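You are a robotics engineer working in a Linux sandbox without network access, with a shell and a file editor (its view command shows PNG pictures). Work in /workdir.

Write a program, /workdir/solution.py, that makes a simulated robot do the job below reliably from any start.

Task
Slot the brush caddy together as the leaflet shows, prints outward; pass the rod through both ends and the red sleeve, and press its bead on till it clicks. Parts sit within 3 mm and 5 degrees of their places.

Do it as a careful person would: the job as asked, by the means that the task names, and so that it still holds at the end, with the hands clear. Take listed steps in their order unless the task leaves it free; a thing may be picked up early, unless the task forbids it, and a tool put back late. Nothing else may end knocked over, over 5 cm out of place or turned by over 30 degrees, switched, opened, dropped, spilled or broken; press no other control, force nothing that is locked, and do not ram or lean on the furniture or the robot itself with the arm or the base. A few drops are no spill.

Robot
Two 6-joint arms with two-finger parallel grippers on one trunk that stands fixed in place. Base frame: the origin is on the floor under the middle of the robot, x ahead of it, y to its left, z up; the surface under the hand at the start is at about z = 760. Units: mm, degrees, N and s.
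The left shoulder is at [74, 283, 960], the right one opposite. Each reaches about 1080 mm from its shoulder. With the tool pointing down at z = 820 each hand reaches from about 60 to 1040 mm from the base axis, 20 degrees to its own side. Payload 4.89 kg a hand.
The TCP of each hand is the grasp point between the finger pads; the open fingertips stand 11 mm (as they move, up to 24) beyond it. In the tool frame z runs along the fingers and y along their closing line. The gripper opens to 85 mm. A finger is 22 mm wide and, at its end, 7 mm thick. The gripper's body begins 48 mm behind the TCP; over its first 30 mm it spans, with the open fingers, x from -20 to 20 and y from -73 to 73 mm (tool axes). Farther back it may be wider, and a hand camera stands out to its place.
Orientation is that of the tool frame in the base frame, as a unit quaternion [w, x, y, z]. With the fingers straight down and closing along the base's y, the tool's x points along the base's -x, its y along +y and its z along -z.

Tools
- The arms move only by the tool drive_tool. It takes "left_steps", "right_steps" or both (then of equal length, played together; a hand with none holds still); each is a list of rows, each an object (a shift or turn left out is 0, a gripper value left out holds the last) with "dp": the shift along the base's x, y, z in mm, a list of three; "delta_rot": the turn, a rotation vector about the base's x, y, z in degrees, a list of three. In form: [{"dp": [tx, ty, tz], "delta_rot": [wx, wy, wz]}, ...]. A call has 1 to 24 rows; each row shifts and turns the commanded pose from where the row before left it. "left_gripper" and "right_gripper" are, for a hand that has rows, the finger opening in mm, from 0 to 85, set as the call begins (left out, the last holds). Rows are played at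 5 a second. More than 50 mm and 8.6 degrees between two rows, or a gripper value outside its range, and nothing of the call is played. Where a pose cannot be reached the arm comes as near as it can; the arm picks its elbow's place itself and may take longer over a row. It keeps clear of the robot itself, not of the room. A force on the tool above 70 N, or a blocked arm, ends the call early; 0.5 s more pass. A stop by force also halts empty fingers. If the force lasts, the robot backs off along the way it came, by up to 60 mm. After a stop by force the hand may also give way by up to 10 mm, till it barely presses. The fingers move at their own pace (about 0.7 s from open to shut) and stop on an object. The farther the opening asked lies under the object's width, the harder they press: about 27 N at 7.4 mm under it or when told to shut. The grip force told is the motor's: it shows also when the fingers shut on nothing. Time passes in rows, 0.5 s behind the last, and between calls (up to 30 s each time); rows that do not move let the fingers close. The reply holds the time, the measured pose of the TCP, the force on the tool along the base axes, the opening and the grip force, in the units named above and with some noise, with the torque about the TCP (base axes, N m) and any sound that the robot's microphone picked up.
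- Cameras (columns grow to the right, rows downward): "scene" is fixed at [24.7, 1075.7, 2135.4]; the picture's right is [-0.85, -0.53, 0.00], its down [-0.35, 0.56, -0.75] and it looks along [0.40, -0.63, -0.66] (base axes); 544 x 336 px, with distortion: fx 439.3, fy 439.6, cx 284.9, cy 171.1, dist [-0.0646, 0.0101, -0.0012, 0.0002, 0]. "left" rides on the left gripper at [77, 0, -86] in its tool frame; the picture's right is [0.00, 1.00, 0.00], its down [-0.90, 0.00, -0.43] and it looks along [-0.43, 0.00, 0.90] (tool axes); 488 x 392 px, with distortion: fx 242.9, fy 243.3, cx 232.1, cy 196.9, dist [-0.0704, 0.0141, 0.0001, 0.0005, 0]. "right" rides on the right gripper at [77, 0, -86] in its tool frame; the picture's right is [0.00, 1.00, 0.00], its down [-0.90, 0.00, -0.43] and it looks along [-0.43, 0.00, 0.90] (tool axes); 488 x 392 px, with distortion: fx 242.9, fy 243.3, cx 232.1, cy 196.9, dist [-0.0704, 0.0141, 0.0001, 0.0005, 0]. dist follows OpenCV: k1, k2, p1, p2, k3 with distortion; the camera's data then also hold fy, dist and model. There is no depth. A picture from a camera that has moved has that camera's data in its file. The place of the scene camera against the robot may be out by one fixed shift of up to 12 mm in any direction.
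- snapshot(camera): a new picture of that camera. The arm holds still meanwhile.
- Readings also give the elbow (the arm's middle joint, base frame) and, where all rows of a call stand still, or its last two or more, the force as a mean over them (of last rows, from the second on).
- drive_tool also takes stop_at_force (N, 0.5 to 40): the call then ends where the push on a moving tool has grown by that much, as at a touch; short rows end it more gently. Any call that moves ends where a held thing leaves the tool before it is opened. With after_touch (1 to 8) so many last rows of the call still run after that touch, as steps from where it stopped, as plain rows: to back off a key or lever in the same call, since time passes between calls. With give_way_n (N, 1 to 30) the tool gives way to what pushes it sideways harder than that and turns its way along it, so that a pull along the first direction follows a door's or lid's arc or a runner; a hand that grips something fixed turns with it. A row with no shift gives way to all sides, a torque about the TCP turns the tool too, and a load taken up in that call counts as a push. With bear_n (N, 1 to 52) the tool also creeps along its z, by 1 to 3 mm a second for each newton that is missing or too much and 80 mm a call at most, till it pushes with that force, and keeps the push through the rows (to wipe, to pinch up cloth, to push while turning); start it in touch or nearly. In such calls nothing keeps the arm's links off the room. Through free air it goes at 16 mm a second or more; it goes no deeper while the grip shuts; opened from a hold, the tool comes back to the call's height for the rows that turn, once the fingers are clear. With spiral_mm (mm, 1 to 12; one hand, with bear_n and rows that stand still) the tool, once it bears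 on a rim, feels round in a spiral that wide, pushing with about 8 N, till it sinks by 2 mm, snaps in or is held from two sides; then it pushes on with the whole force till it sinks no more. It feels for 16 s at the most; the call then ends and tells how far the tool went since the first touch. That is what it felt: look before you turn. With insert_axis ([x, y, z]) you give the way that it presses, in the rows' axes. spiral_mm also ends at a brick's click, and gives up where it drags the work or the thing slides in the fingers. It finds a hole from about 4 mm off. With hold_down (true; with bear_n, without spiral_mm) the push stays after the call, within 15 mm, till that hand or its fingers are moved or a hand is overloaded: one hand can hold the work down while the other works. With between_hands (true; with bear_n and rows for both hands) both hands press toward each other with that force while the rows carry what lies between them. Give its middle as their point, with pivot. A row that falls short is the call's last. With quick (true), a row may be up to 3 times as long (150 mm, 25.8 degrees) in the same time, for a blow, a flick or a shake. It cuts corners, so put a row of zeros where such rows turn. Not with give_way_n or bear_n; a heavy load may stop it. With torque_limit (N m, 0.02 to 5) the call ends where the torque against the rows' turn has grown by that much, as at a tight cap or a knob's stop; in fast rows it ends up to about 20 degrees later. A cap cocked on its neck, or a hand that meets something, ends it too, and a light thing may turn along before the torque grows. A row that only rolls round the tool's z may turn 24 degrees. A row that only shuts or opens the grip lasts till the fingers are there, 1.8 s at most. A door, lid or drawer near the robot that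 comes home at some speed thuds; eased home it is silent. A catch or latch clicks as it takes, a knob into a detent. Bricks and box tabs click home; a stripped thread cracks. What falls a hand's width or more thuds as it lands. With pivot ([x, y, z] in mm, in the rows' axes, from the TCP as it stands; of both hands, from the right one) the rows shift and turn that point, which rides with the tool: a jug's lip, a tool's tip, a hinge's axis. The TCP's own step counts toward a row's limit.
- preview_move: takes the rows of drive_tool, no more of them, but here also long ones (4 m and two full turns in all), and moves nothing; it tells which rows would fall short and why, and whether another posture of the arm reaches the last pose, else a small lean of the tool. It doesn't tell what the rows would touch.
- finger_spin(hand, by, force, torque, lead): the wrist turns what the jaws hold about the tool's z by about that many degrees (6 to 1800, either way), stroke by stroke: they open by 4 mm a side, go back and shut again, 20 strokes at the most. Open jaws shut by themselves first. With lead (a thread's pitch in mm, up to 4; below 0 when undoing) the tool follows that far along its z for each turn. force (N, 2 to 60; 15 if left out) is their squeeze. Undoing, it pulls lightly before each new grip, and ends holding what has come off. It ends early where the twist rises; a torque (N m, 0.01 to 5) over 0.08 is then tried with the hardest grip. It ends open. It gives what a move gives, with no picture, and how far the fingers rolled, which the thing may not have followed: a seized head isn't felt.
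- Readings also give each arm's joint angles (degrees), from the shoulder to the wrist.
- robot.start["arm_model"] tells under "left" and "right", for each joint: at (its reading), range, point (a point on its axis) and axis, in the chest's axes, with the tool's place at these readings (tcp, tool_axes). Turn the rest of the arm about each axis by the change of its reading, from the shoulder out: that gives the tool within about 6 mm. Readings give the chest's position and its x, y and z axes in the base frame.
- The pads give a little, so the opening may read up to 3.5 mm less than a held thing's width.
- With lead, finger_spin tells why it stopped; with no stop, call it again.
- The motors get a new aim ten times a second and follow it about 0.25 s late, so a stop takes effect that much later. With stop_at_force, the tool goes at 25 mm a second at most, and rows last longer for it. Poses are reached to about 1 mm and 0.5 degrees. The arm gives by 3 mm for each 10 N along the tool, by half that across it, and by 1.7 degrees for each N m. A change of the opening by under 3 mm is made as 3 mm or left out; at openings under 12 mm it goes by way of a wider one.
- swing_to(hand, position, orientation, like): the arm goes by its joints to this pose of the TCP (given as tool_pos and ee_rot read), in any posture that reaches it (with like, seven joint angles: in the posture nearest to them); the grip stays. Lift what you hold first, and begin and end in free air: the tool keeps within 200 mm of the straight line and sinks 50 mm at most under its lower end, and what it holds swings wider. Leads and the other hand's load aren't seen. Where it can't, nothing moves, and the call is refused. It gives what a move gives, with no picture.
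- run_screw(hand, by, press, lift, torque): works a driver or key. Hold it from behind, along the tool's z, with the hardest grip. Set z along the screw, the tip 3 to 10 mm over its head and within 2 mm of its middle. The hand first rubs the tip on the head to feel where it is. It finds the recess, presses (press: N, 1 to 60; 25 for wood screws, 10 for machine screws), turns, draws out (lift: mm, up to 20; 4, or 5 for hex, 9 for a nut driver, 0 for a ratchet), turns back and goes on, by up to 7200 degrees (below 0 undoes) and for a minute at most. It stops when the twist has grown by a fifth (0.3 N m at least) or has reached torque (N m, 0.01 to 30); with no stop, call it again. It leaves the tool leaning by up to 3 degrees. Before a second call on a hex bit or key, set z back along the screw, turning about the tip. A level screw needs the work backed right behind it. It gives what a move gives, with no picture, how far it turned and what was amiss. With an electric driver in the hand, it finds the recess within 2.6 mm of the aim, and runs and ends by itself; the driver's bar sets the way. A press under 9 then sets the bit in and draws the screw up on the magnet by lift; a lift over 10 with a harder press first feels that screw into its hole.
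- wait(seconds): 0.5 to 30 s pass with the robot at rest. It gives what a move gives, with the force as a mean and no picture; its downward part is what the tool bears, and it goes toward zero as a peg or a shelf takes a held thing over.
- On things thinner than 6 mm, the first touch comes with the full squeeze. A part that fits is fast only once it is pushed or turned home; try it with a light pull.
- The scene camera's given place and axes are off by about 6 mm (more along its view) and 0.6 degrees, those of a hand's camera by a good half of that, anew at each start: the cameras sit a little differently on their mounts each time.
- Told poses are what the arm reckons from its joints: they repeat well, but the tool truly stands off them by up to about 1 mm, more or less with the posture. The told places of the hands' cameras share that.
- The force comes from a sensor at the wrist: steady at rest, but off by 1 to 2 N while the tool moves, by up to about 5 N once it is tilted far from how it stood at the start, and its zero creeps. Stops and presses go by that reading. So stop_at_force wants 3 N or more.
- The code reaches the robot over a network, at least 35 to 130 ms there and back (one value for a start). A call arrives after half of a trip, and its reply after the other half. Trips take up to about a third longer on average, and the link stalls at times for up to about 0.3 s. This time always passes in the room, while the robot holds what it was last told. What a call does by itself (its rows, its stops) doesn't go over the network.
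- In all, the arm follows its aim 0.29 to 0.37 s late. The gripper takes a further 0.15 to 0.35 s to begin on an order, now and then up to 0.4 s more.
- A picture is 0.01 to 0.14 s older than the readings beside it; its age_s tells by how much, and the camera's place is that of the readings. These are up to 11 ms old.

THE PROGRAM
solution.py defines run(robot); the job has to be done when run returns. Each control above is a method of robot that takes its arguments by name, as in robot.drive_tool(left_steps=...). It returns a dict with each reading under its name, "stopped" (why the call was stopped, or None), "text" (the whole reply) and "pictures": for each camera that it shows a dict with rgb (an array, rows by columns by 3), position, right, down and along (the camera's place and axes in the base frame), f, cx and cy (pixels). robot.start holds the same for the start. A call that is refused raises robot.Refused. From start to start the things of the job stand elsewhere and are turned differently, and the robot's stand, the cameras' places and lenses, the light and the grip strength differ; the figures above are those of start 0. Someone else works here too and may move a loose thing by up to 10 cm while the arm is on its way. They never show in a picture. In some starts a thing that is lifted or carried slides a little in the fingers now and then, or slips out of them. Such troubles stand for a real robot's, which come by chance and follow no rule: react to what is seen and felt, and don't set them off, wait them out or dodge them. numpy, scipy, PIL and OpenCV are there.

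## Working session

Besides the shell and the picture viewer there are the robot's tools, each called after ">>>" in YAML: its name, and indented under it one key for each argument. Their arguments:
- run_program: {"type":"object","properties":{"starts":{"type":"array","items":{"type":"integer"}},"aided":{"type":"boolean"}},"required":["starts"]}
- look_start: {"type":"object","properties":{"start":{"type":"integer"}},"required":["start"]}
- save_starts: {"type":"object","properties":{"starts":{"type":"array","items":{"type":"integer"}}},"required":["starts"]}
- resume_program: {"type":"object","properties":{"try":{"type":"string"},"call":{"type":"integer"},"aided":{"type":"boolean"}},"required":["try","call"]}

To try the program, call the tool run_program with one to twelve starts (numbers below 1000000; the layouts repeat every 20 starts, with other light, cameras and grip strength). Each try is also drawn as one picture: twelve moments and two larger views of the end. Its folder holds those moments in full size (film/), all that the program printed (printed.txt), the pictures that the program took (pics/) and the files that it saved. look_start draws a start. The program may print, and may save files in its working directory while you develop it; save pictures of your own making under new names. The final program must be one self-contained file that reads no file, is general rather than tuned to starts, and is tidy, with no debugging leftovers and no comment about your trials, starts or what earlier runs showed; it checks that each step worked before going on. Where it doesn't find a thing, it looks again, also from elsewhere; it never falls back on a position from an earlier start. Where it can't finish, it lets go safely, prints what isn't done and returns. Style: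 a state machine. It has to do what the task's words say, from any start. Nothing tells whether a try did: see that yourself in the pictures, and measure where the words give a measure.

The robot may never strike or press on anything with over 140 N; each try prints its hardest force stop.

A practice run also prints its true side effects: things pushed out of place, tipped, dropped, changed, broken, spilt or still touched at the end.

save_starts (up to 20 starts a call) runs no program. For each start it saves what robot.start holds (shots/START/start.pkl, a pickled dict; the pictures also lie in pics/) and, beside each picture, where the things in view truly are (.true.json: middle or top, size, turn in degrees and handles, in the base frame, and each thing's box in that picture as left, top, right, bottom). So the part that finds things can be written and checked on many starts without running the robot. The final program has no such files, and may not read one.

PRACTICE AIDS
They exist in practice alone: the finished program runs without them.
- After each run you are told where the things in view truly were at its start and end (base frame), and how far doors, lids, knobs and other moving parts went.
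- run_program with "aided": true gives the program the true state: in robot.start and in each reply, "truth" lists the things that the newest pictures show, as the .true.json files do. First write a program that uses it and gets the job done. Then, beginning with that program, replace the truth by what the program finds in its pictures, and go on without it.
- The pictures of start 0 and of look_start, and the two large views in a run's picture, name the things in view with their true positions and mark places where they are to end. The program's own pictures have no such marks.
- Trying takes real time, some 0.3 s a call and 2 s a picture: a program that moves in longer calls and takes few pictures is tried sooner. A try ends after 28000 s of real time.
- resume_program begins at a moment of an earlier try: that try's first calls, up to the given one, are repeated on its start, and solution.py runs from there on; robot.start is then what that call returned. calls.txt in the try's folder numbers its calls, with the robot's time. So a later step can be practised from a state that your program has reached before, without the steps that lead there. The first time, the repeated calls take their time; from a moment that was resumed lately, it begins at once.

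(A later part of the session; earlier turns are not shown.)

```bash
cd /workdir && cat src/a_geom.py src/d_hand.py
```

```text
"""Assemble the brush caddy in the leaflet's order.

Units are mm, degrees and N. A pose is a 4 x 4 matrix. The caddy's frame lies in the middle of the floor's top face,
x across the floor (away from the robot), y along it (to the left), z up.
"""
from collections import Counter, namedtuple
from contextlib import contextmanager, suppress
from enum import Enum, auto
from functools import lru_cache, partial
from itertools import chain, combinations, islice, product
from operator import attrgetter, itemgetter

import cv2
import numpy as np
from scipy.spatial import cKDTree
from scipy.spatial.transform import Rotation

X, Y, Z = np.eye(3)
RNG = np.random.default_rng(0)


# ---------------------------------------------------------------------------------------------------------------------
# Poses

def shift(x=0.0, y=0.0, z=0.0):
    pose = np.eye(4)
    pose[:3, 3] = x, y, z
    return pose


def turn(x=0.0, y=0.0, z=0.0):
    pose = np.eye(4)
    pose[:3, :3] = Rotation.from_rotvec([x, y, z], degrees=True).as_matrix()
    return pose


def frame(x_axis, y_axis, origin=(0, 0, 0)):
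    pose = shift(*origin)
    pose[:3, :3] = np.column_stack([x_axis, y_axis, np.cross(x_axis, y_axis)])
    return pose


def inverse(pose):
    return np.linalg.inv(pose)


def apply(pose, points):
    return np.asarray(points, float) @ pose[:3, :3].T + pose[:3, 3]


def unit(vectors):
    vectors = np.asarray(vectors, float)
    return vectors / np.maximum(np.linalg.norm(vectors, axis=-1, keepdims=True), 1e-9)


def rotation_between(a, b):
    """The rotation vector, about the base's axes, that turns pose a into pose b."""
    return Rotation.from_matrix(b[:3, :3] @ a[:3, :3].T).as_rotvec(degrees=True)


def difference(a, b):
    """How far two poses lie apart, in mm and in degrees."""
    return np.linalg.norm(a[:3, 3] - b[:3, 3]), np.linalg.norm(rotation_between(a, b))


def attitude(yaw=0.0, tilt=0.0):
    """A tool that points down. At yaw 0 its camera is on the robot's side; tilt leans its fingers away from there."""
    return turn(z=yaw) @ turn(y=180 - tilt)


def lean_and_yaw(tool):
    """A tool's lean from the plumb line, as a rotation vector, and its yaw."""
    up = -tool[:3, 2]
    lean = unit(np.cross(Z, up)) * np.degrees(np.arccos(np.clip(up[2], -1, 1)))
    upright = turn(*-lean) @ tool
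    return np.append(lean, np.degrees(np.arctan2(-upright[1, 0], -upright[0, 0])))


def path(start, goal, stride, angle=8.0):
    """Evenly spaced tool poses after start up to goal. The yaw never passes 180, where the wrist's range ends."""
    a, b = (np.append(tool[:3, 3], lean_and_yaw(tool)) for tool in (start, goal))
    count = max(1, int(np.ceil(max(np.linalg.norm((b - a)[:3]) / stride,
                                   (np.linalg.norm((b - a)[3:6]) + abs(b - a)[6]) / angle))))
    return [shift(*c[:3]) @ turn(*c[3:6]) @ attitude(c[6]) for c in np.linspace(a, b, count + 1)[1:]]


class Node:
    """A pose relative to its parent, with a correction that a fit may adjust."""

    def __init__(self, local, parent=None):
        self.local, self.parent, self.correction = np.array(local), parent, np.zeros(6)

    @property
    def pose(self):
        pose = self.relative
        return pose if self.parent is None else self.parent.pose @ pose

    @property
    def relative(self):
        if not self.correction.any():
            return self.local
        return self.local @ shift(*self.correction[:3]) @ turn(*self.correction[3:])

    def put(self, pose, parent=None):
        self.local = np.array(pose) if parent is None else inverse(parent.pose) @ pose
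        self.parent, self.correction = parent, np.zeros(6)

    def commit(self):
        self.local, self.correction = self.relative, np.zeros(6)

    def chain(self):
        """The nodes that this pose hangs on, each with its own pose."""
        return [(self, self.pose)] + (self.parent.chain() if self.parent else [])


# ---------------------------------------------------------------------------------------------------------------------
# Shapes

class Shape:
    """A solid made from flat outlines: the first runs anticlockwise, the others are holes and run clockwise."""

    CELL, BORDER = 0.25, 24.0

    def __init__(self, *outlines):
        self.outlines = [np.array(outline, float) for outline in outlines]
        self.corner = self.outlines[0].min(0) - self.BORDER
        size = np.ceil((self.outlines[0].max(0) + self.BORDER - self.corner) / self.CELL).astype(int)
        solid = np.zeros(size[::-1], np.uint8)
        cv2.fillPoly(solid, [np.round((o - self.corner) / self.CELL * 16).astype(np.int32) for o in self.outlines],
                     1, shift=4)
        inner, outer = (cv2.distanceTransform(mask, cv2.DIST_L2, cv2.DIST_MASK_PRECISE) for mask in (solid, 1 - solid))
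        self.field = self.CELL * np.where(solid, 1 - inner, outer)

    def flat_distance(self, a, b):
        column = np.clip(np.rint((a - self.corner[0]) / self.CELL), 0, self.field.shape[1] - 1).astype(int)
        row = np.clip(np.rint((b - self.corner[1]) / self.CELL), 0, self.field.shape[0] - 1).astype(int)
        return self.field[row, column]

    @property
    def middle(self):
        return (self.low + self.high) / 2

    def outline_samples(self, spacing):
        """Points along the outlines, with their directions and outward normals."""
        points, directions = [], []
        for outline in self.outlines:
            for a, b in zip(outline, np.roll(outline, -1, 0)):
                count = max(1, round(np.linalg.norm(b - a) / spacing))
                points.append(a + (b - a) * (np.arange(count)[:, None] + 0.5) / count)
                directions.append(np.tile(unit(b - a), (count, 1)))
        directions = np.vstack(directions)
        return np.vstack(points), directions, directions[:, ::-1] * [1, -1]

    def outline_corners(self):
        """The outlines' corners, with the outward normals of the sides before and after each."""
        after = [unit(np.roll(o, -1, 0) - o)[:, ::-1] * [1, -1] for o in self.outlines]
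        return np.vstack(self.outlines), np.vstack([np.roll(n, 1, 0) for n in after]), np.vstack(after)

    def landmarks(self):
        """Points just inside the outline, on it and just outside it."""
        points, _, normals = self.outline_samples(1.0)
        inner, outer = points - 3 * normals, points + 4 * normals
        keep = (self.flat_distance(*inner.T) < -1) & (self.flat_distance(*outer.T) > 1.5)
        return [self.lift(flat[keep]) for flat in (inner, points, outer)]

    def hides(self, points, eye, margin, skip):
        """Whether the solid, grown by margin, lies between the eye and each point (from skip mm in front of it)."""
        rays = eye - points
        length = np.linalg.norm(rays, axis=1)
        rays = rays / length[:, None]
        rays[np.abs(rays) < 1e-9] = 1e-9
        a, b = (self.low - margin - points) / rays, (self.high + margin - points) / rays
        enter = np.maximum(np.minimum(a, b).max(1), skip)
        leave = np.minimum(np.maximum(a, b).min(1), length)
        hidden = enter < leave
        if hidden.any():
            count = int(np.clip((leave - enter)[hidden].max() / 3, 5, 40))
            along = enter[hidden, None] + (leave - enter)[hidden, None] * (np.arange(count) + 0.5) / count
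            probes = points[hidden, None] + along[..., None] * rays[hidden, None]
            hidden[hidden] = (self.distance(probes) < margin).any(1)
        return hidden


class Slab(Shape):
    """An outline in x and y, drawn out along z to a thickness."""

    def __init__(self, thickness, *outlines):
        super().__init__(*outlines)
        self.half = thickness / 2
        self.low = np.append(self.outlines[0].min(0), -self.half)
        self.high = np.append(self.outlines[0].max(0), self.half)
        self.rim = [np.pad(a, ((0, 0), (0, 1))) for a in self.outline_samples(1.0)]
        corners, before, after = (np.pad(a, ((0, 0), (0, 1))) for a in self.outline_corners())
        sharp = np.cross(before, after)[:, 2] > 0.8
        levels = np.arange(1.5 - self.half, self.half - 1)
        self.ribs = ((corners[sharp, None] + levels[:, None] * Z).reshape(-1, 3),
                     np.repeat(before[sharp], len(levels), 0), np.repeat(after[sharp], len(levels), 0))

    def distance(self, points):
        flat, deep = self.flat_distance(points[..., 0], points[..., 1]), np.abs(points[..., 2]) - self.half
        return np.where((flat > 0) & (deep > 0), np.hypot(flat, deep), np.maximum(flat, deep))

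    def edges(self, eye):
        """Points on the edges that face the eye, with their directions and the way out of the solid."""
        points, directions, normals = self.rim
        side_seen = np.sum((eye - points) * normals, 1) > 0
        found = []
        for face in (1, -1):
            keep = side_seen | (face * eye[2] > self.half)
            found.append((points[keep] + face * self.half * Z, directions[keep], normals[keep] + face * Z))
        points, before, after = self.ribs
        keep = (np.sum((eye - points) * before, 1) > 0) | (np.sum((eye - points) * after, 1) > 0)
        found.append((points[keep], np.tile(Z, (keep.sum(), 1)), (before + after)[keep]))
        return [np.vstack(column) for column in zip(*found)]

    def surface(self, spacing):
        rim = self.outline_samples(spacing)[0]
        grid = np.array(list(product(*(np.arange(a + spacing / 2, b, spacing)
                                       for a, b in zip(self.low[:2], self.high[:2]))))).reshape(-1, 2)
        inner = grid[self.flat_distance(*grid.T) < 0]
        levels = np.linspace(-self.half, self.half, 1 + max(1, round(2 * self.half / spacing)))
        return np.array([(*p, z) for z in levels for p in rim] + [(*p, z) for z in levels[[0, -1]] for p in inner])

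    @staticmethod
    def lift(flat):
        return np.pad(flat, ((0, 0), (0, 1)))


class Turned(Shape):
    """An outline in radius and z, turned about z."""

    def __init__(self, outline):
        outline = np.array(outline, float)
        super().__init__(np.where(outline[:, :1] == 0, outline - [self.BORDER / 4, 0], outline))
        self.outlines = [outline]
        radius = outline[:, 0].max()
        self.low = np.array([-radius, -radius, outline[:, 1].min()])
        self.high = np.array([radius, radius, outline[:, 1].max()])
        self.wall = self.outline_samples(1.0)
        corners, before, after = self.outline_corners()
        rings = []
        for (r, z), a, b in zip(corners, before, after):
            if r > 0 and a[0] * b[1] - a[1] * b[0] > 0:
                out = self.round_about(np.linspace(0, 2 * np.pi, round(2 * np.pi * r), endpoint=False))
                rings.append(np.hstack([r * out + z * Z, np.cross(Z, out), *(n[0] * out + n[1] * Z for n in (a, b))]))
        self.rings = np.hsplit(np.vstack(rings), 4)

    @staticmethod
    def round_about(angles):
        return np.column_stack([np.cos(angles), np.sin(angles), np.zeros(len(angles))])

    def distance(self, points):
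        return self.flat_distance(np.hypot(points[..., 0], points[..., 1]), points[..., 2])

    def edges(self, eye):
        points, directions, before, after = self.rings
        first, second = np.sum((eye - points) * before, 1) > 0, np.sum((eye - points) * after, 1) > 0
        keep = (first != second) | (first & (np.sum(before * after, 1) < 0.3))
        found = [(points[keep], directions[keep], (before + after)[keep])]
        points, directions, normals = self.wall
        cosine = (points[:, 0] + normals[:, 1] * (points[:, 1] - eye[2]) / np.maximum(normals[:, 0], 1e-6))
        cosine /= max(np.hypot(*eye[:2]), 1e-6)
        keep = (normals[:, 0] > 0.1) & (np.abs(cosine) < 1)
        for side in (1, -1):
            out = self.round_about(np.arctan2(eye[1], eye[0]) + side * np.arccos(cosine[keep]))
            found.append([a[keep, :1] * out + a[keep, 1:] * Z for a in (points, directions, normals)])
        return [np.vstack(column) for column in zip(*found)]

    def surface(self, spacing):
        return np.vstack([r * self.round_about(np.linspace(0, 2 * np.pi, 4 + round(2 * np.pi * r / spacing), False))
                          + z * Z for r, z in self.outline_samples(spacing)[0] if r > 0])

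    def lift(self, flat):
        return flat[:, :1] * self.round_about(RNG.uniform(0, 2 * np.pi, len(flat))) + flat[:, 1:] * Z


class Body(Node):
    def __init__(self, shape, local, parent=None):
        super().__init__(local, parent)
        self.shape = shape

    def distance(self, points):
        return self.shape.distance(apply(inverse(self.pose), points))


def mirrored(right_half):
    """A whole outline from its right half, given from the bottom upward."""
    return list(right_half) + [(-a, b) for a, b in right_half[::-1] if a != 0]


def rectangle(half_a, half_b, a=0.0, b=0.0):
    return [(a - half_a, b - half_b), (a + half_a, b - half_b), (a + half_a, b + half_b), (a - half_a, b + half_b)]


def arc(a, b, radius, first, last, count):
    return [(a + radius * np.cos(t), b + radius * np.sin(t)) for t in np.radians(np.linspace(first, last, count))]


def slot(middle, mouth, bottom):
    """A slot with a flared mouth: cut from above it runs right to left, from below left to right."""
    way = np.sign(mouth - bottom)
    side = [(SLOT + 1.5, mouth), (SLOT, mouth - way * 4), (SLOT, bottom)]
    return [(middle + way * a, b) for a, b in side + [(-a, b) for a, b in side[::-1]]]


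def tab(half):
    return [(half - 1, -11), (half, -9), (half, 0)]


def block(length, height):
    return rectangle(length / 2, height / 2, 0, height / 2)


def trestles(length, height):
    return mirrored([(length / 2, 0), (length / 2, height), (length / 2 - 12, height), (length / 2 - 12, 1)])


# ---------------------------------------------------------------------------------------------------------------------
# The kit. A plate's x runs along it, its y upward from the level of the floor's top, and its z out of the print.
# The round parts have z along their bore: from the rod's head to its tip, and out of the bead's hole.

PLY, SLOT, FLOOR_THICKNESS, BOARD_THICKNESS = 6.0, 3.3, 12.0, 40.0
END_Y, SIDE_X, DIVIDER_Y, HANDLE_Z = 85.0, 45.0, 42.0, 128.0
KNOB = [(0, -11), (5, -11), (8, -9.5), (10.2, -6), (11, -2), (11, 6), (10.2, 9.5), (9, 11)]
KNOB_HALF, ROD_SHOULDER, ROD_TIP = 11.0, 188.0, 198.0

SHAPES = {
    "floor": Slab(FLOOR_THICKNESS, rectangle(65, 105), rectangle(SLOT, 30.3)[::-1],
                  rectangle(20.3, SLOT, 0, END_Y)[::-1], rectangle(20.3, SLOT, 0, -END_Y)[::-1]),
    "end": Slab(PLY, mirrored(tab(20) + [(60, 0), (60, 64)] + slot(SIDE_X, 64, 32) + arc(0, HANDLE_Z, 17, 20, 85, 7)),
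                arc(0, HANDLE_Z, 5.5, 345, 0, 24)),
    "long": Slab(PLY, mirrored(tab(30) + [(81, 0), (81, 56)] + slot(DIVIDER_Y, 56, 28) + slot(0, 56, 28)[:3])),
    "side": Slab(PLY, mirrored(slot(END_Y, 0, 32.5) + [(102, 0), (102, 64), (0, 64)])),
    "short": Slab(PLY, mirrored(slot(0, 0, 28.5)[3:] + [(41, 0), (41, 56), (0, 56)])),
    "sleeve": Turned([(5.5, -78), (7.3, -80.5), (11, -80.5), (11, 80.5), (7.3, 80.5), (5.5, 78)]),
    "rod": Turned(KNOB + [(5, 11), (5, ROD_SHOULDER - 1.5), (3, ROD_SHOULDER), (3, ROD_TIP - 1.5), (1.8, ROD_TIP),
                          (0, ROD_TIP)]),
    "bead": Turned(KNOB + [(4.3, 11), (3.2, 9.5), (3.2, 0), (0, 0)]),
}
KIT = Counter(end=2, side=2, short=3, sleeve=1, rod=1, bead=1, long=1)
PRINTED = ("end", "side")
RACKS = {"end": Slab(22, block(80, 25)), "long": Slab(22, block(100, 22)), "side": Slab(22, block(120, 18)),
         "short": Slab(22, block(60, 15)), "sleeve": Slab(30, trestles(122, 20)), "rod": Slab(22, trestles(150, 20)),
         "bead": Slab(30, block(12, 20))}
BOARD = Slab(BOARD_THICKNESS, rectangle(130, 400))


# ---------------------------------------------------------------------------------------------------------------------
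# The hand, in its tool frame

PAD_HALF_WIDTH = 11.0
FINGER_PLANE = frame(Y, Z)
CAMERA_PLANE = frame(Z, X)
PALM = Slab(40, mirrored([(38, -102), (42, -82), (21, -49)]))
WRIST = Turned([(0, -260), (38, -260), (38, -100), (0, -100)])
SOCKET = Slab(32, rectangle(19, 13, -101.5, -43))
CAMERA = Slab(28, [(-83, 84), (-106, 97), (-115, 73), (-126, 36), (-115, 36), (-92, 61)])


def fingertip(gap):
    """How far the fingertips stand beyond the TCP."""
    return np.sqrt(57 ** 2 - (0.93 * max(0.0, gap / 2 - 3)) ** 2) - 33


@lru_cache(maxsize=None)
def finger_shapes(gap):
    face, tip, opened = gap / 2, fingertip(gap), gap / 85
    pad = [(0, 0), (0, -41), (13, -41), (13, -7), (7, -7), (7, 0)]
    lower = np.array([(1, -38), (13, -40), (28 + 3 * opened, -45)]) + (face, tip)
    upper = (np.array([(63, -63), (59, -71), (38, -82), (5, -84)]) * (1 - opened)
             + np.array([(72, -90), (64, -94), (38, -88), (8, -80)]) * opened)
    return Slab(2 * PAD_HALF_WIDTH, np.array(pad) + (face, tip)), Slab(33, np.vstack([lower, upper])[::-1])


def hand_shapes(gap, with_camera=True):
    """The hand's solids, each with its pose in the tool frame."""
    shapes = [(PALM, FINGER_PLANE), (WRIST, np.eye(4)), (SOCKET, CAMERA_PLANE)]
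    shapes += [(shape, turn(z=side) @ FINGER_PLANE) for shape in finger_shapes(round(gap)) for side in (0, 180)]
    return shapes + [(CAMERA, CAMERA_PLANE)] * with_camera


@lru_cache(maxsize=None)
def hand_surface(gap):
    return np.vstack([apply(pose, shape.surface(12.0 if shape is WRIST else 4.0)) for shape, pose in hand_shapes(gap)])


# ---------------------------------------------------------------------------------------------------------------------
# The arms

STILL = {"dp": [0, 0, 0]}


class Setback(Exception):
    """Something has not gone as planned."""


class FloorLost(Setback):
    """The caddy's floor is not where it was taken to be."""


class Lost(Setback):
    """What is known of a part's place no longer holds: it has to be found anew."""

    def __init__(self, part, reason):
        super().__init__(f"the {part.kind} {reason}")
        self.part = part


def camera_pose(picture):
    axes = Rotation.from_matrix(np.column_stack([picture[name] for name in ("right", "down", "along")]))
    return shift(*picture["position"]) @ turn(*axes.as_rotvec(degrees=True))


class Hand:
    """One arm with its gripper and camera. tool is where it stands, aim where it was last told to go."""

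    ROWS = 24

    def __init__(self, robot, name, side):
        self.robot, self.name, self.side = robot, name, side
        self.partner = self.load = self.taken_at = None
        self.read(robot.start)
        self.aim = self.tool.local.copy()
        self.told_mount = inverse(self.aim) @ camera_pose(robot.start["pictures"][name])
        self.camera = Camera(self.told_mount)

    def read(self, reply):
        w, *xyz = reply[f"{self.name}_ee_rot"]
        pose = shift(*reply[f"{self.name}_tool_pos"])
        pose[:3, :3] = Rotation.from_quat([*xyz, w]).as_matrix()
        self.tool = Node(pose)
        self.gap = reply[f"{self.name}_finger_gap"]
        self.force = np.array(reply[f"{self.name}_wrist_force"])
        if self.load:
            self.load.parent = self.tool

    @property
    def position(self):
        return self.tool.local[:3, 3]

    def bodies(self, with_camera=True):
        return [Body(shape, pose, self.tool) for shape, pose in hand_shapes(self.gap, with_camera)]

    def surface(self):
        """Points all over the hand and its load, in the tool frame."""
        points = hand_surface(round(self.gap))
        return np.vstack([points, apply(self.load.relative, self.load.points)]) if self.load else points

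    def look(self):
        picture = self.robot.snapshot(camera=self.name)["pictures"][self.name]
        self.tool.local[:3, :3] = camera_pose(picture)[:3, :3] @ self.told_mount[:3, :3].T
        return View(picture, self.tool, self.camera, self.bodies(with_camera=False) + self.partner.bodies())

    def eye_pose(self, target, yaw, tilt, distance):
        """The tool pose that puts the target in the middle of the picture. A yaw above 0 looks in from its side."""
        tool = attitude(-self.side * yaw, tilt)
        return shift(*target - apply(tool @ self.camera.pose, distance * Z)) @ tool

    def rows(self, poses):
        """Rows from the aim through the poses, in the tenths that the robot works in, and the pose where they end."""
        rows, pose = [], self.aim
        for goal in poses:
            step, rotation = np.round(goal[:3, 3] - pose[:3, 3], 1), np.round(rotation_between(pose, goal), 1)
            rows.append({"dp": step.tolist(), "delta_rot": rotation.tolist()})
            pose = shift(*pose[:3, 3] + step) @ turn(*rotation) @ shift(*-pose[:3, 3]) @ pose
        return rows, pose

    def through(self, goals, stride, angle=8.0):
        poses = [self.aim]
        for goal in goals:
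            poses += path(poses[-1], goal, stride, angle)
        return poses[1:]

    def reaches(self, *goals, after=()):
        """Whether the arm can go through the goals, after the other one has gone through those."""
        first, then = (hand.rows(hand.through(way, 300.0, 45.0))[0]
                       for hand, way in ((self.partner, after), (self, goals)))
        steps = {f"{self.name}_steps": [STILL] * len(first) + then}
        if first:
            steps[f"{self.partner.name}_steps"] = first + [STILL] * len(then)
        return not any(name.endswith("hand would fall short") for name in self.robot.preview_move(**steps))

    def drive(self, *goals, stride=30.0, **options):
        """Move through the goals. Returns why the move was stopped, or None."""
        poses = self.through(goals, stride)
        for first in range(0, len(poses), self.ROWS):
            rows, end = self.rows(poses[first:first + self.ROWS])
            reply = self.robot.drive_tool(**{f"{self.name}_steps": rows}, **options)
            self.take_in(reply, end)
            self.partner.check_load(reply)
            if reply["stopped"]:
                return reply["stopped"]
        return None

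    def drive_with_partner(self, goal, partner_goal):
        """One row for both hands. Returns the reply's text."""
        (rows, end), (partner_rows, partner_end) = self.rows([goal]), self.partner.rows([partner_goal])
        reply = self.robot.drive_tool(**{f"{self.name}_steps": rows, f"{self.partner.name}_steps": partner_rows})
        self.partner.take_in(reply, partner_end)
        self.take_in(reply, end)
        return reply["text"]

    def take_in(self, reply, end):
        """Bring the readings and the aim up to date after rows that were to end at that pose."""
        self.read(reply)
        if reply["stopped"] and "row's line" in reply["stopped"]:
            way = unit(end[:3, 3] - self.aim[:3, 3])
            end = shift(*way * (way @ (self.position - end[:3, 3]))) @ end
        elif (reply["stopped"] or f"{self.name} hand out of reach" in reply["text"]
              or max(difference(self.tool.local, end)) > 20):
            end = self.tool.local.copy()
        self.aim = end
        self.check_load(reply)

    def check_load(self, reply):
        if self.load and reply[f"{self.name}_finger_gap"] < 2:
            raise Lost(self.unload(), f"slipped out of the {self.name} hand")

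    def move(self, *goals, stride=30.0):
        stopped = self.drive(*goals, stride=stride)
        if stopped and "left the tool" in stopped:
            self.drive(self.aim)
        if stopped or max(difference(self.tool.local, goals[-1])) > 10:
            raise Setback(f"the {self.name} hand did not get there: {stopped or 'out of reach'}")

    def move_by(self, way, stride=15.0):
        self.move(shift(*way) @ self.aim, stride=stride)

    def feel(self, way, *forces, stride=2.0):
        """Go straight along the way, but stop at a touch of the first force; from a touch go on with the next one.
        Returns the distance that is left."""
        goal = shift(*way) @ self.aim
        for force in forces:
            if not self.drive(goal, stride=stride, stop_at_force=force):
                break
        return unit(way) @ (goal[:3, 3] - self.position)

    @contextmanager
    def venture(self):
        """For a straight move into a tight place: after a setback the hand backs out the way it came."""
        start = self.aim
        try:
            yield
        except Setback:
            self.drive(start, stride=8.0)
            raise

    def set_gap(self, gap):
        if abs(gap - self.gap) > 2:
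            self.drive(self.aim, **{f"{self.name}_gripper": gap})

    def shut_on(self, width):
        """Shut the fingers. If what they meet is not of that width, open them again and return False."""
        opening = self.gap
        self.set_gap(0)
        self.drive(self.aim)
        if abs(self.gap - width) <= max(3.5, width / 6):
            return True
        self.set_gap(min(opening, 85))
        return False

    def loosen(self):
        self.set_gap(min(self.gap + 18, 85))

    def take(self, part):
        self.taken_at = self.aim
        if self.partner.load is part:
            self.partner.unload()
            self.taken_at = shift(*self.partner.taken_at[:2, 3] - self.position[:2]) @ self.aim
        part.put(part.pose, self.tool)
        self.load = part

    def unload(self, parent=None):
        part, self.load = self.load, None
        part.put(part.pose, parent)
        return part

    def nudge(self, goal):
        """Move so that the load comes from where it was measured to the goal."""
        self.move(goal @ inverse(self.load.pose) @ self.tool.local, stride=10.0)
```

```bash
cd /workdir && cat src/e_bench.py && sed -n 1,260p src/f_job.py
```

```text
# ---------------------------------------------------------------------------------------------------------------------
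# The work place: what is known to stand where, and moving, measuring and gripping among it

# Standard deviations of poses: three shifts and three turns, in the thing's own axes
TOOL_ERROR = [0.5, 0.5, 0.5, 0.1, 0.1, 0.1]
MOUNT_ERROR = [4, 4, 4, 0.6, 0.6, 0.6]
CADDY_PLAY = [0.3, 0.3, 0.1, 0.05, 0.05, 0.1]
SEATED_PLAY = [0.3, 0.3, 0.3, 0.4, 0.4, 0.2]
PLATE_IN_HAND = [3, 3, 0.3, 0.4, 0.4, 3]
ROUND_IN_HAND = [0.3, 2, 3, 3, 0.5, 0]
SLEEVE_BETWEEN_ENDS = [0.2, 1, 0.1, 1, 0.2, 0]
ROD_IN_ONE_END = [0.7, 0.7, 3, 0.7, 0.7, 0]
ROD_IN_BOTH_ENDS = [0.4, 0.4, 2, 0.2, 0.2, 0]

RACK_HEIGHT, PART_HEIGHT = 28.0, 160.0
APPROACH, MARGIN = 50.0, 12.0
NEAR_PARKING, FAR_PARKING = [(-20, 300, 260), (-100, 300, 260)], [(40, 400, 400), (-40, 400, 340), (-120, 380, 300)]


def play(part, deviation):
    """The same deviation for every shift and turn that shows on the part."""
    return [deviation] * 5 + [deviation * part.is_plate]


class Bench:
    def __init__(self, robot):
        self.hands = self.left, self.right = Hand(robot, "left", 1), Hand(robot, "right", -1)
        self.left.partner, self.right.partner = self.right, self.left
        self.caddy = Node(np.eye(4))
        self.floor = Part("floor", shift(z=BOARD_LEVEL / 2), self.caddy)
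        self.board = Body(BOARD, shift(z=(BOARD_LEVEL + TABLE_LEVEL) / 2), self.caddy)
        self.parts, self.racks = [], []

    def at(self, x=0.0, y=0.0, z=0.0):
        return apply(self.caddy.pose, [x, y, z])

    @property
    def along(self):
        return self.caddy.pose[:3, 1]

    @property
    def board_top(self):
        return self.at(z=BOARD_LEVEL)[2]

    @property
    def missing(self):
        return list((KIT - Counter(part.kind for part in self.parts)).elements())

    def others(self, *bodies):
        return [body for body in self.parts + self.racks if body not in bodies]

    def clearance(self, hand, poses, gap=None):
        """The least distance, up to 24 mm, from all known things of the hand and its load at these poses.
        With a gap it is that of the empty hand opened so far."""
        surface = hand.surface() if gap is None else hand_surface(round(gap))
        points = np.vstack([apply(pose, surface) for pose in poses])
        least = min(24.0, points[:, 2].min() - self.at(z=TABLE_LEVEL)[2])
        for body in [self.floor, self.board] + self.others(hand.load) + hand.partner.bodies():
            local = apply(inverse(body.pose), points)
            near = ((local > body.shape.low - least) & (local < body.shape.high + least)).all(1)
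            least = body.shape.distance(local[near]).min(initial=least)
        return least

    def route(self, hand, goal, detour):
        """The corners of the lowest clear way to the goal, up, across and down, or None. A detour draws it toward
        the robot. While a part is missing the way stays above the height that any part can have."""
        surface, start = hand.surface(), hand.aim
        ground = self.board_top + (PART_HEIGHT if self.missing else RACK_HEIGHT)
        for level in min(start[2, 3], goal[2, 3]) + np.arange(0, 320, 15.0):
            a, b = (shift(z=max(0.0, level - pose[2, 3])) @ pose for pose in (start, goal))
            bends = [shift(x=min(a[0, 3], b[0, 3]) - detour - pose[0, 3]) @ pose for pose in (a, b) if detour]
            corners = [a, *bends, b]
            across = [a] + [pose for leg in zip(corners, corners[1:]) for pose in path(*leg, 12.0, 6.0)]
            lowest = min(apply(pose, surface)[:, 2].min() for pose in across)
            if lowest > ground + MARGIN and self.clearance(hand, across) >= MARGIN:
                least = min(self.clearance(hand, [start]) - 1, 2.0), 1.0
                legs = path(start, a, 8.0), path(b, goal, 8.0)
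                return corners if all(self.clearance(hand, leg) >= room for leg, room in zip(legs, least)) else None
        return None

    def try_travel(self, hand, goal, gap=None, beyond=()):
        """Go to the goal and have the fingers at that gap there, if the way is clear and it and the poses beyond
        it are in reach. Near things the hand comes down by feel."""
        if gap is not None:
            hand.set_gap(min(gap, hand.gap))
        routes = (self.route(hand, goal, detour) for detour in (0, 150))
        corners = next((corners for corners in routes if corners and hand.reaches(*corners, goal, *beyond)), None)
        if corners is None:
            return False
        drop = corners[-1][2, 3] - goal[2, 3]
        if drop > 1 and self.clearance(hand, [goal]) < 20:
            hand.move(*corners)
            with hand.venture():
                if hand.feel(-drop * Z, 10, stride=5.0) > 3:
                    raise Setback(f"the {hand.name} hand met something on its way down")
        else:
            hand.move(*corners, goal)
        hand.aim = shift(*0.4 * (hand.position - hand.aim[:3, 3])) @ hand.aim
        if gap is not None:
            hand.set_gap(gap)
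        return True

    def travel(self, hand, goal, gap=None):
        if not self.try_travel(hand, goal, gap):
            raise Setback(f"the {hand.name} hand has no clear way")

    def park(self, hand, far=False):
        places = FAR_PARKING if far else NEAR_PARKING + FAR_PARKING
        goals = [shift(*self.at(x, hand.side * y, z)) @ attitude() for x, y, z in places]
        parked = any(difference(hand.aim, goal)[0] < 20 for goal in goals)
        if not parked and not any(self.try_travel(hand, goal) for goal in goals):
            raise Setback(f"the {hand.name} hand cannot get out of the way")

    def try_look(self, hand, target, yaw, tilt, distance):
        """A view of the target from that station, or None."""
        goal, gap = hand.eye_pose(target, yaw, tilt, distance), None if hand.load else 85
        return hand.look() if self.clearance(hand, [goal], gap) > 20 and self.try_travel(hand, goal, gap) else None

    def look_at(self, hand, target, stations):
        """A view of the target from the first of the stations (yaw, tilt, distance) that the hand can take."""
        for extra, (yaw, tilt, distance) in product((0, 50, 100), stations):
            view = self.try_look(hand, target, yaw, tilt, distance + extra)
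            if view:
                return view
        raise Setback(f"the {hand.name} hand has no place to look from")

    def measure(self, views, subjects, reaches=(8, 4, 2, 2)):
        """Fit the subjects, each within its deviations, against the floor and the parts in the caddy."""
        anchors = [part for part in self.parts if part.parent is self.caddy and part not in subjects]
        freedom = {**{view.tool: TOOL_ERROR for view in views}, **{part: SEATED_PLAY for part in anchors},
                   self.caddy: CADDY_PLAY, **subjects}
        bodies = [self.floor] + anchors + [node for node in subjects if isinstance(node, Part)]
        found = fit(views, bodies, freedom, self.others(*bodies), reaches)
        for node in [self.caddy, *subjects]:
            node.commit()
        return found

    def locate(self, views, part, deviations):
        """Measure a part from where it is thought to be, and hunt about for a pose that matches its edges better.
        The farther off that pose lies, the better it has to match. A part that cannot be made out is lost."""
        start, expected = part.local, part.pose
        best, best_share, needed = start, 0.0, 1.0
        for attempt in range(16):
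            if attempt:
                step = min(attempt - 1, 3) * np.multiply(deviations, RNG.normal(size=6))
                part.local = (best if attempt % 2 else start) @ shift(*step[:3]) @ turn(*step[3:])
                hunt(views, part, 2 * np.array(deviations), self.others(part))
            share = match(self.measure(views, {part: deviations}), part)
            if share > best_share + 0.02:
                best, best_share, needed = part.local, share, 0.5 + 0.015 * part.distance_from(expected)
            if attempt and best_share > max(0.68, needed):
                break
        part.local = best
        if best_share < needed:
            raise Lost(part, "is not to be seen where it should be")

    def settle(self, hand, watch, deviations, place):
        """Measure the load, also in the other hand's view, and correct it till it is at that pose in the caddy."""
        for _ in range(5):
            self.locate([hand.look(), watch], hand.load, deviations)
            away = hand.load.distance_from(self.caddy.pose @ place)
            hand.nudge(self.caddy.pose @ place)
            if away < 3:
                return
            watch = hand.partner.look()
        raise Setback(f"the {hand.load.kind} does not come to rest where it should")

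    def way_in(self, hand, part, goal, width):
        """The opening and the offset with which the hand can come in to the goal and shut on the part there, or None.
        It comes from above if it can, but to the other hand's load only along its fingers."""
        if self.clearance(hand, [goal], width) > -1.5:
            ways_out = [way_out(goal)] * (part is not hand.partner.load) + [-goal[:3, 2]]
            for (spare, room), out in product(((20, 1.5), (10, 1.5), (4, 0.0)), APPROACH * np.array(ways_out)):
                if self.clearance(hand, path(shift(*out) @ goal, goal, 8.0), min(width + spare, 85)) > room:
                    return min(width + spare, 85), out
        return None

    def try_grip(self, hand, part, grasp, width):
        """Take the part with the tool at grasp in its frame, after a last look. False if the hand cannot get there."""
        goal = part.pose @ grasp
        opening, out = self.way_in(hand, part, goal, width) or (None, None)
        if opening is None or not self.try_travel(hand, shift(*out) @ goal, opening, beyond=[goal]):
            return False
        self.locate([hand.look()], part, play(part, 1))
        hand.move(shift(*out) @ part.pose @ grasp)
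        with hand.venture():
            if hand.feel(-out, 6, stride=5.0) > 2:
                raise Lost(part, "has something in the fingers' way")
            if not hand.shut_on(width):
                hand.move_by(1.5 * unit(out))
                if not hand.shut_on(width):
                    raise Lost(part, "has not come between the fingers")
        hand.take(part)
        return True


def way_out(tool):
    """The most upward way between the fingers."""
    return unit(Z - tool[2, 1] * tool[:3, 1])


# ---------------------------------------------------------------------------------------------------------------------
# The leaflet's steps, in the caddy's frame

class State(Enum):
    FIND_FLOOR = auto()
    CALIBRATE = auto()
    SEARCH = auto()
    FIND_HOLE = auto()
    CHOOSE = auto()
    PICK = auto()
    HAND_OVER = auto()
    PUT_BACK = auto()
    LINE_UP_PLATE = auto()
    INSERT_PLATE = auto()
    CHECK_PLATE = auto()
    PRESS_PLATE = auto()
    HOLD_SLEEVE = auto()
    THREAD_ROD = auto()
    PUSH_ROD = auto()
    CHECK_ROD = auto()
    OFFER_BEAD = auto()
    PRESS_BEAD = auto()
    CENTRE_HANDLE = auto()
    INSPECT = auto()
    LEAVE = auto()
    END = auto()


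def hold(x, y, z, yaw, tilt=0.0, depth=0.0):
    """The fingertips' pose, from the origin of a part's place."""
    return shift(x, y, z) @ attitude(yaw, tilt) @ shift(z=depth)


class Step:
    """A part's place, the side of the hand that puts it there and that hand's holds, the best first.

    The job goes on with the state when_held once the part is in a hand, and with when_in once it is in the caddy.
    """

    def __init__(self, name, kind, place, side, holds, width, when_held, when_in=None):
        self.name, self.kind, self.place, self.side, self.holds = name, kind, place, side, holds
        self.width, self.when_held, self.when_in = width, when_held, when_in

    def grasps(self, hand):
        """The tool's poses in the part's frame. The other hand takes the holds in mirror image."""
        mirror = np.diag([1, hand.side * self.side, 1, 1])
        origin = inverse(self.place) @ shift(*self.place[:3, 3])
        return [origin @ mirror @ pose @ mirror @ shift(z=-fingertip(self.width)) for pose in self.holds]


class PlateStep(Step):
    """A plate is lined up at the height hover over its place, watched from the stations, and let go at the height
    let_go. skew is the turn with which it comes down between parts that leave it little room."""

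    def __init__(self, name, kind, place, side, holds, hover, stations, let_go=0.0, skew=0.0):
        super().__init__(name, kind, place, side, holds, PLY, State.LINE_UP_PLATE, State.CHECK_PLATE)
        self.hover, self.stations, self.let_go, self.skew = hover, stations, let_go, skew


LEFT, RIGHT = 1, -1
ACROSS = [(60, 30, 230), (40, 30, 230), (90, 30, 230), (110, 30, 230)]
ALONG = [(30, 30, 240), (50, 30, 240)]
FROM_ABOVE = (80, 0, 280)
END_HOLDS = [hold(0, 0, 108, 0)]
SIDE_HOLDS = [hold(0, 0, z, 90) for z in (36, 50)]
OUTER_SHORT_HOLDS = [hold(-14, 0, 44, 0, 38)]
KNOB_Y = END_Y + PLY / 2 + 0.5 + KNOB_HALF

SLEEVE = Step("sleeve", "sleeve", shift(z=HANDLE_Z) @ turn(x=-90), LEFT,
              [hold(0, 30, 0, -90, 25, 12.5), hold(0, 30, 0, -90, 25, 5), hold(0, 21, 0, -90, 0, 7)],
              22, State.HOLD_SLEEVE)
ROD = Step("rod", "rod", shift(0, -KNOB_Y, HANDLE_Z) @ turn(x=-90), RIGHT,
           [hold(0, 70, 0, 90, 30, 13), hold(0, 70, 0, 90, 15, 4.5)], 10, State.THREAD_ROD, State.PUSH_ROD)
BEAD = Step("bead", "bead", shift(0, KNOB_Y, HANDLE_Z) @ turn(z=180) @ turn(x=-90), LEFT,
            [hold(0, 3, 0, -90, tilt, 2.2) for tilt in (0, 25, 45)], 22, State.OFFER_BEAD)
STEPS = [
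    PlateStep("left end", "end", frame(-X, Z, (0, END_Y, 0)), LEFT, END_HOLDS, 16, ACROSS),
    PlateStep("right end", "end", frame(X, Z, (0, -END_Y, 0)), LEFT, END_HOLDS, 16, ACROSS),
    PlateStep("long divider", "long", frame(Y, Z), RIGHT, [hold(0, 0, 33, 90, -5)], 16, ALONG, skew=22),
    PlateStep("near side", "side", frame(-Y, Z, (-SIDE_X, 0, 0)), RIGHT, SIDE_HOLDS, 70, ALONG),
    PlateStep("far side", "side", frame(Y, Z, (SIDE_X, 0, 0)), RIGHT, SIDE_HOLDS, 70, ALONG),
    PlateStep("left short divider", "short", frame(X, Z, (0, DIVIDER_Y, 0)), LEFT, OUTER_SHORT_HOLDS, 70, ACROSS, 10),
    PlateStep("middle short divider", "short", frame(X, Z), LEFT, [hold(-22, 0, 34, 0)], 70, ACROSS),
    PlateStep("right short divider", "short", frame(X, Z, (0, -DIVIDER_Y, 0)), LEFT, OUTER_SHORT_HOLDS, 70, ACROSS, 10),
    SLEEVE, ROD, BEAD,
]

# Where a plate can be pinched by two edges: x and y midway between them, the closing line's angle from x, the width
EDGE_PINCHES = {
    "end": [(0, 88, 0, 71), (-55, 32, 90, 64), (55, 32, 90, 64)],
    "long": [(x, 28, 90, 56) for x in (-76, -62, 62, 76)] + [(x, 22.5, 90, 67) for x in (-17, 17)],
    "side": [(x, 32, 90, 64) for x in (-99, -66, -44, -22, 0, 22, 44, 66, 99)],
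    "short": [(x, 28, 90, 56) for x in (-36, -24, -14, 14, 24, 36)] + [(0, y, 0, 82) for y in (8, 28, 48)],
}
# Where on the pads a pinch may lie: behind the fingertips and beside their middle, with the flaw that this counts as
PAD_SPOTS = [(14, 0, 0), (8, 0, 3), (4, 0, 10), (5, -7, 25), (5, 7, 25)]

# A way to hold a part: a turn of its frame that leaves it as it is, the tool's pose in that frame, the part's width
# between the fingers, and how much there is to be said against it
Way = namedtuple("Way", "symmetry grasp width flaw")

LOOKOUTS = [(480, 170, 1120), (620, 170, 1180), (380, 170, 1120), (520, 380, 1200)]
ALL_ROUND = [(0, -25), (0, 20), (80, 15), (135, 5), (-70, 10)]
SWINGS = [0, 30, -30, 60, -60]
DITHER = [(0, 0), (0, 0), (0.8, 0.8), (-0.8, -0.8), (0.8, -0.8), (-0.8, 0.8)]


def within_range(tool, greatest_lean=60):
    return -tool[2, 2] > np.cos(np.radians(greatest_lean)) and abs(lean_and_yaw(tool)[3]) < 168


def awkwardness(hand, tool):
    *lean, yaw = lean_and_yaw(tool)
    return np.linalg.norm(lean) + 0.1 * abs(yaw + 30 * hand.side)


@lru_cache(maxsize=None)
def loose_ways(kind):
    """Ways to take a plate from any side, by two edges or by its faces, the safest first."""
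    shape = SHAPES[kind]
    rim, _, normals = shape.outline_samples(12.0)
    pinches = [(shift(x, y) @ turn(z=angle - 90), width) for x, y, angle, width in EDGE_PINCHES[kind]]
    pinches += [(shift(*spot) @ turn(x=90), PLY) for spot in rim - 5 * normals if shape.flat_distance(*spot) < -4]
    rolls = [turn(y=roll) @ turn(z=spin) for roll in range(0, 360, 15) for spin in (0, 180)]
    ways = [Way(np.eye(4), pinch @ roll @ shift(aside, 0, depth - fingertip(width)), width,
                flaw + 0.2 * np.linalg.norm(pinch[:3, 3] - shape.middle) + 25 * (width > 78))
            for (pinch, width), roll, (depth, aside, flaw) in product(pinches, rolls, PAD_SPOTS)]
    return sorted(ways, key=attrgetter("flaw"))


def open_hand(width):
    """Points all over a hand that is opened to take a thing of that width."""
    return hand_surface(round(min(width + 20, 85)))


def can_pass(held, way):
    """Whether a part that one hand holds leaves room for the other hand, roughly square to it, to take it that way."""
    taking = inverse(held.symmetry @ held.grasp) @ way.symmetry @ way.grasp
    if abs(taking[2, 2]) > 0.6:
        return False
    return all(Body(shape, pose).distance(apply(taking @ shift(z=-back), open_hand(way.width))).min() > 4
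               for back in (0, 15, 30) for shape, pose in hand_shapes(held.width))


# ---------------------------------------------------------------------------------------------------------------------
# The state machine. Each state is the method of its name and returns the next one. After a setback the job goes on
# from CHOOSE, which takes up the first step that is not done at the point where it stands.

class Job(Bench):
    def __init__(self, robot):
        super().__init__(robot)
        self.robot = robot
        self.done, self.setbacks = {}, Counter()
        self.step, self.part, self.hand = STEPS[0], None, self.left
        self.pressed, self.passes = False, 0

    def work(self, state=State.FIND_FLOOR):
        while state is not State.END:
            try:
                state = getattr(self, state.name.lower())()
            except (Setback, self.robot.Refused) as setback:
                print(f"Setback in {state.name} ({self.step.name}): {setback}")
                state = self.after_setback(state, setback)
        undone = [step.name for step in STEPS if step not in self.done]
        print("Not done: " + ", ".join(undone) if undone else "The caddy is together.")

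    def after_setback(self, state, setback):
        if isinstance(setback, Lost):
            self.forget(setback.part)
        self.setbacks[self.step] += 1
        if state is State.LEAVE:
            return State.END
        if self.setbacks[self.step] >= len(DITHER):
            return State.LEAVE
        if isinstance(setback, FloorLost) and not self.done:
            return State.FIND_FLOOR
        return state if state in (State.FIND_FLOOR, State.CALIBRATE) else State.CHOOSE

    def forget(self, lost):
        self.parts = [part for part in self.parts if part is not lost]
        self.done = {step: part for step, part in self.done.items() if part is not lost}

    @property
    def dither(self):
        """A small offset that differs with each new try at a step."""
        return DITHER[self.setbacks[self.step]]

    def placed(self, step, x=0.0, y=0.0, z=0.0):
        """The step's place in the base frame, with an offset along the caddy's axes."""
        return self.caddy.pose @ shift(x, y, z) @ step.place

    def make_room(self, hand, target):
        """Send the other hand aside, unless it is holding the sleeve for the rod."""
        if hand.partner.load not in self.done.values():
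            self.park(hand.partner, far=any(hand.side * (p - self.at())[1] < -100 for p in (target, hand.position)))

    def survey(self, hand, y, swing=0.0):
        """Views from all round of the stretch of the board at y."""
        target = self.at(0, y, 10)
        self.make_room(hand, target)
        return list(filter(None, (self.try_look(hand, target, yaw + swing, tilt, 340) for yaw, tilt in ALL_ROUND)))

    # Finding the work

    def find_floor(self):
        for x, y, z in LOOKOUTS:
            for hand in self.hands:
                raised = shift(z=max(0.0, z - hand.aim[2, 3])) @ hand.aim
                hand.move(raised, shift(x, hand.side * y, raised[2, 3]) @ attitude(0, -10))
            for hand in self.hands:
                pose = floor_pose(hand.look())
                if pose is not None:
                    self.caddy.put(pose)
                    return State.CALIBRATE
        raise Setback("the caddy's floor is not to be seen")

    def calibrate(self):
        """Find the floor exactly, how each camera sits on its hand, and how it renders colours."""
        views = {hand: self.survey(hand, 0) for hand in (self.right, self.left)}
        if min(map(len, views.values())) < 2:
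            raise Setback("the floor cannot be seen from enough sides")
        freedom = {self.caddy: [5, 5, 5, 0.3, 0.3, 3], **{hand.camera: MOUNT_ERROR for hand in self.hands}}
        if match(self.measure(list(chain(*views.values())), freedom, (16, 8, 4, 2)), self.floor) < 0.5:
            raise FloorLost("the floor is not where it seemed to be")
        for hand in self.hands:
            hand.camera.floor_tint = floor_tint(views[hand], self.floor)
        return State.CHOOSE

    def search(self):
        """Look over the whole board for the parts whose place is not known, if need be again from other sides."""
        first = not self.parts
        for swing, least_share in ((0, 0.6), (-35, 0.5)):
            views = []
            for hand, y in ((self.left, 0), (self.left, 250), (self.right, -250)):
                views += self.survey(hand.partner if hand.load else hand, y, swing)
            seen = self.measure(views, {}, (4, 2))
            for part in [part for part in self.parts if part.parent is self.caddy and match(seen, part) < 0.4]:
                print(f"The {part.kind} is no longer in its place.")
                self.forget(part)
            finder = Finder(views, self.caddy.pose, [self.floor] + self.parts, self.racks)
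            found = [part for part in (finder.find(kind, least_share) for kind in self.missing) if part]
            self.parts += found
            if first:
                self.racks += [rack for part in found for rack in part.racks(self.board_top)]
            if not self.missing:
                return State.CHOOSE
        print("Not found: " + ", ".join(self.missing))
        return State.LEAVE

    def find_hole(self):
        """Look closely, from all sides, at a bead that is off its rack, to tell which way its hole points."""
        bead, others = self.part, self.others(self.part)
        self.make_room(self.left, bead.middle)
        views = list(filter(None, (self.try_look(self.left, bead.middle, yaw, 25, 180) for yaw in (-80, 0, 80, 160))))
        if views:
            trials = [Part("bead", bead.pose @ way) for way in (np.eye(4), toward_hole(views, bead, others))]
            bead.put(max(trials, key=lambda trial: fit_loose(views, trial, others, self.board_top)).pose)
            self.locate(views, bead, play(bead, 3))
        return State.PICK
```

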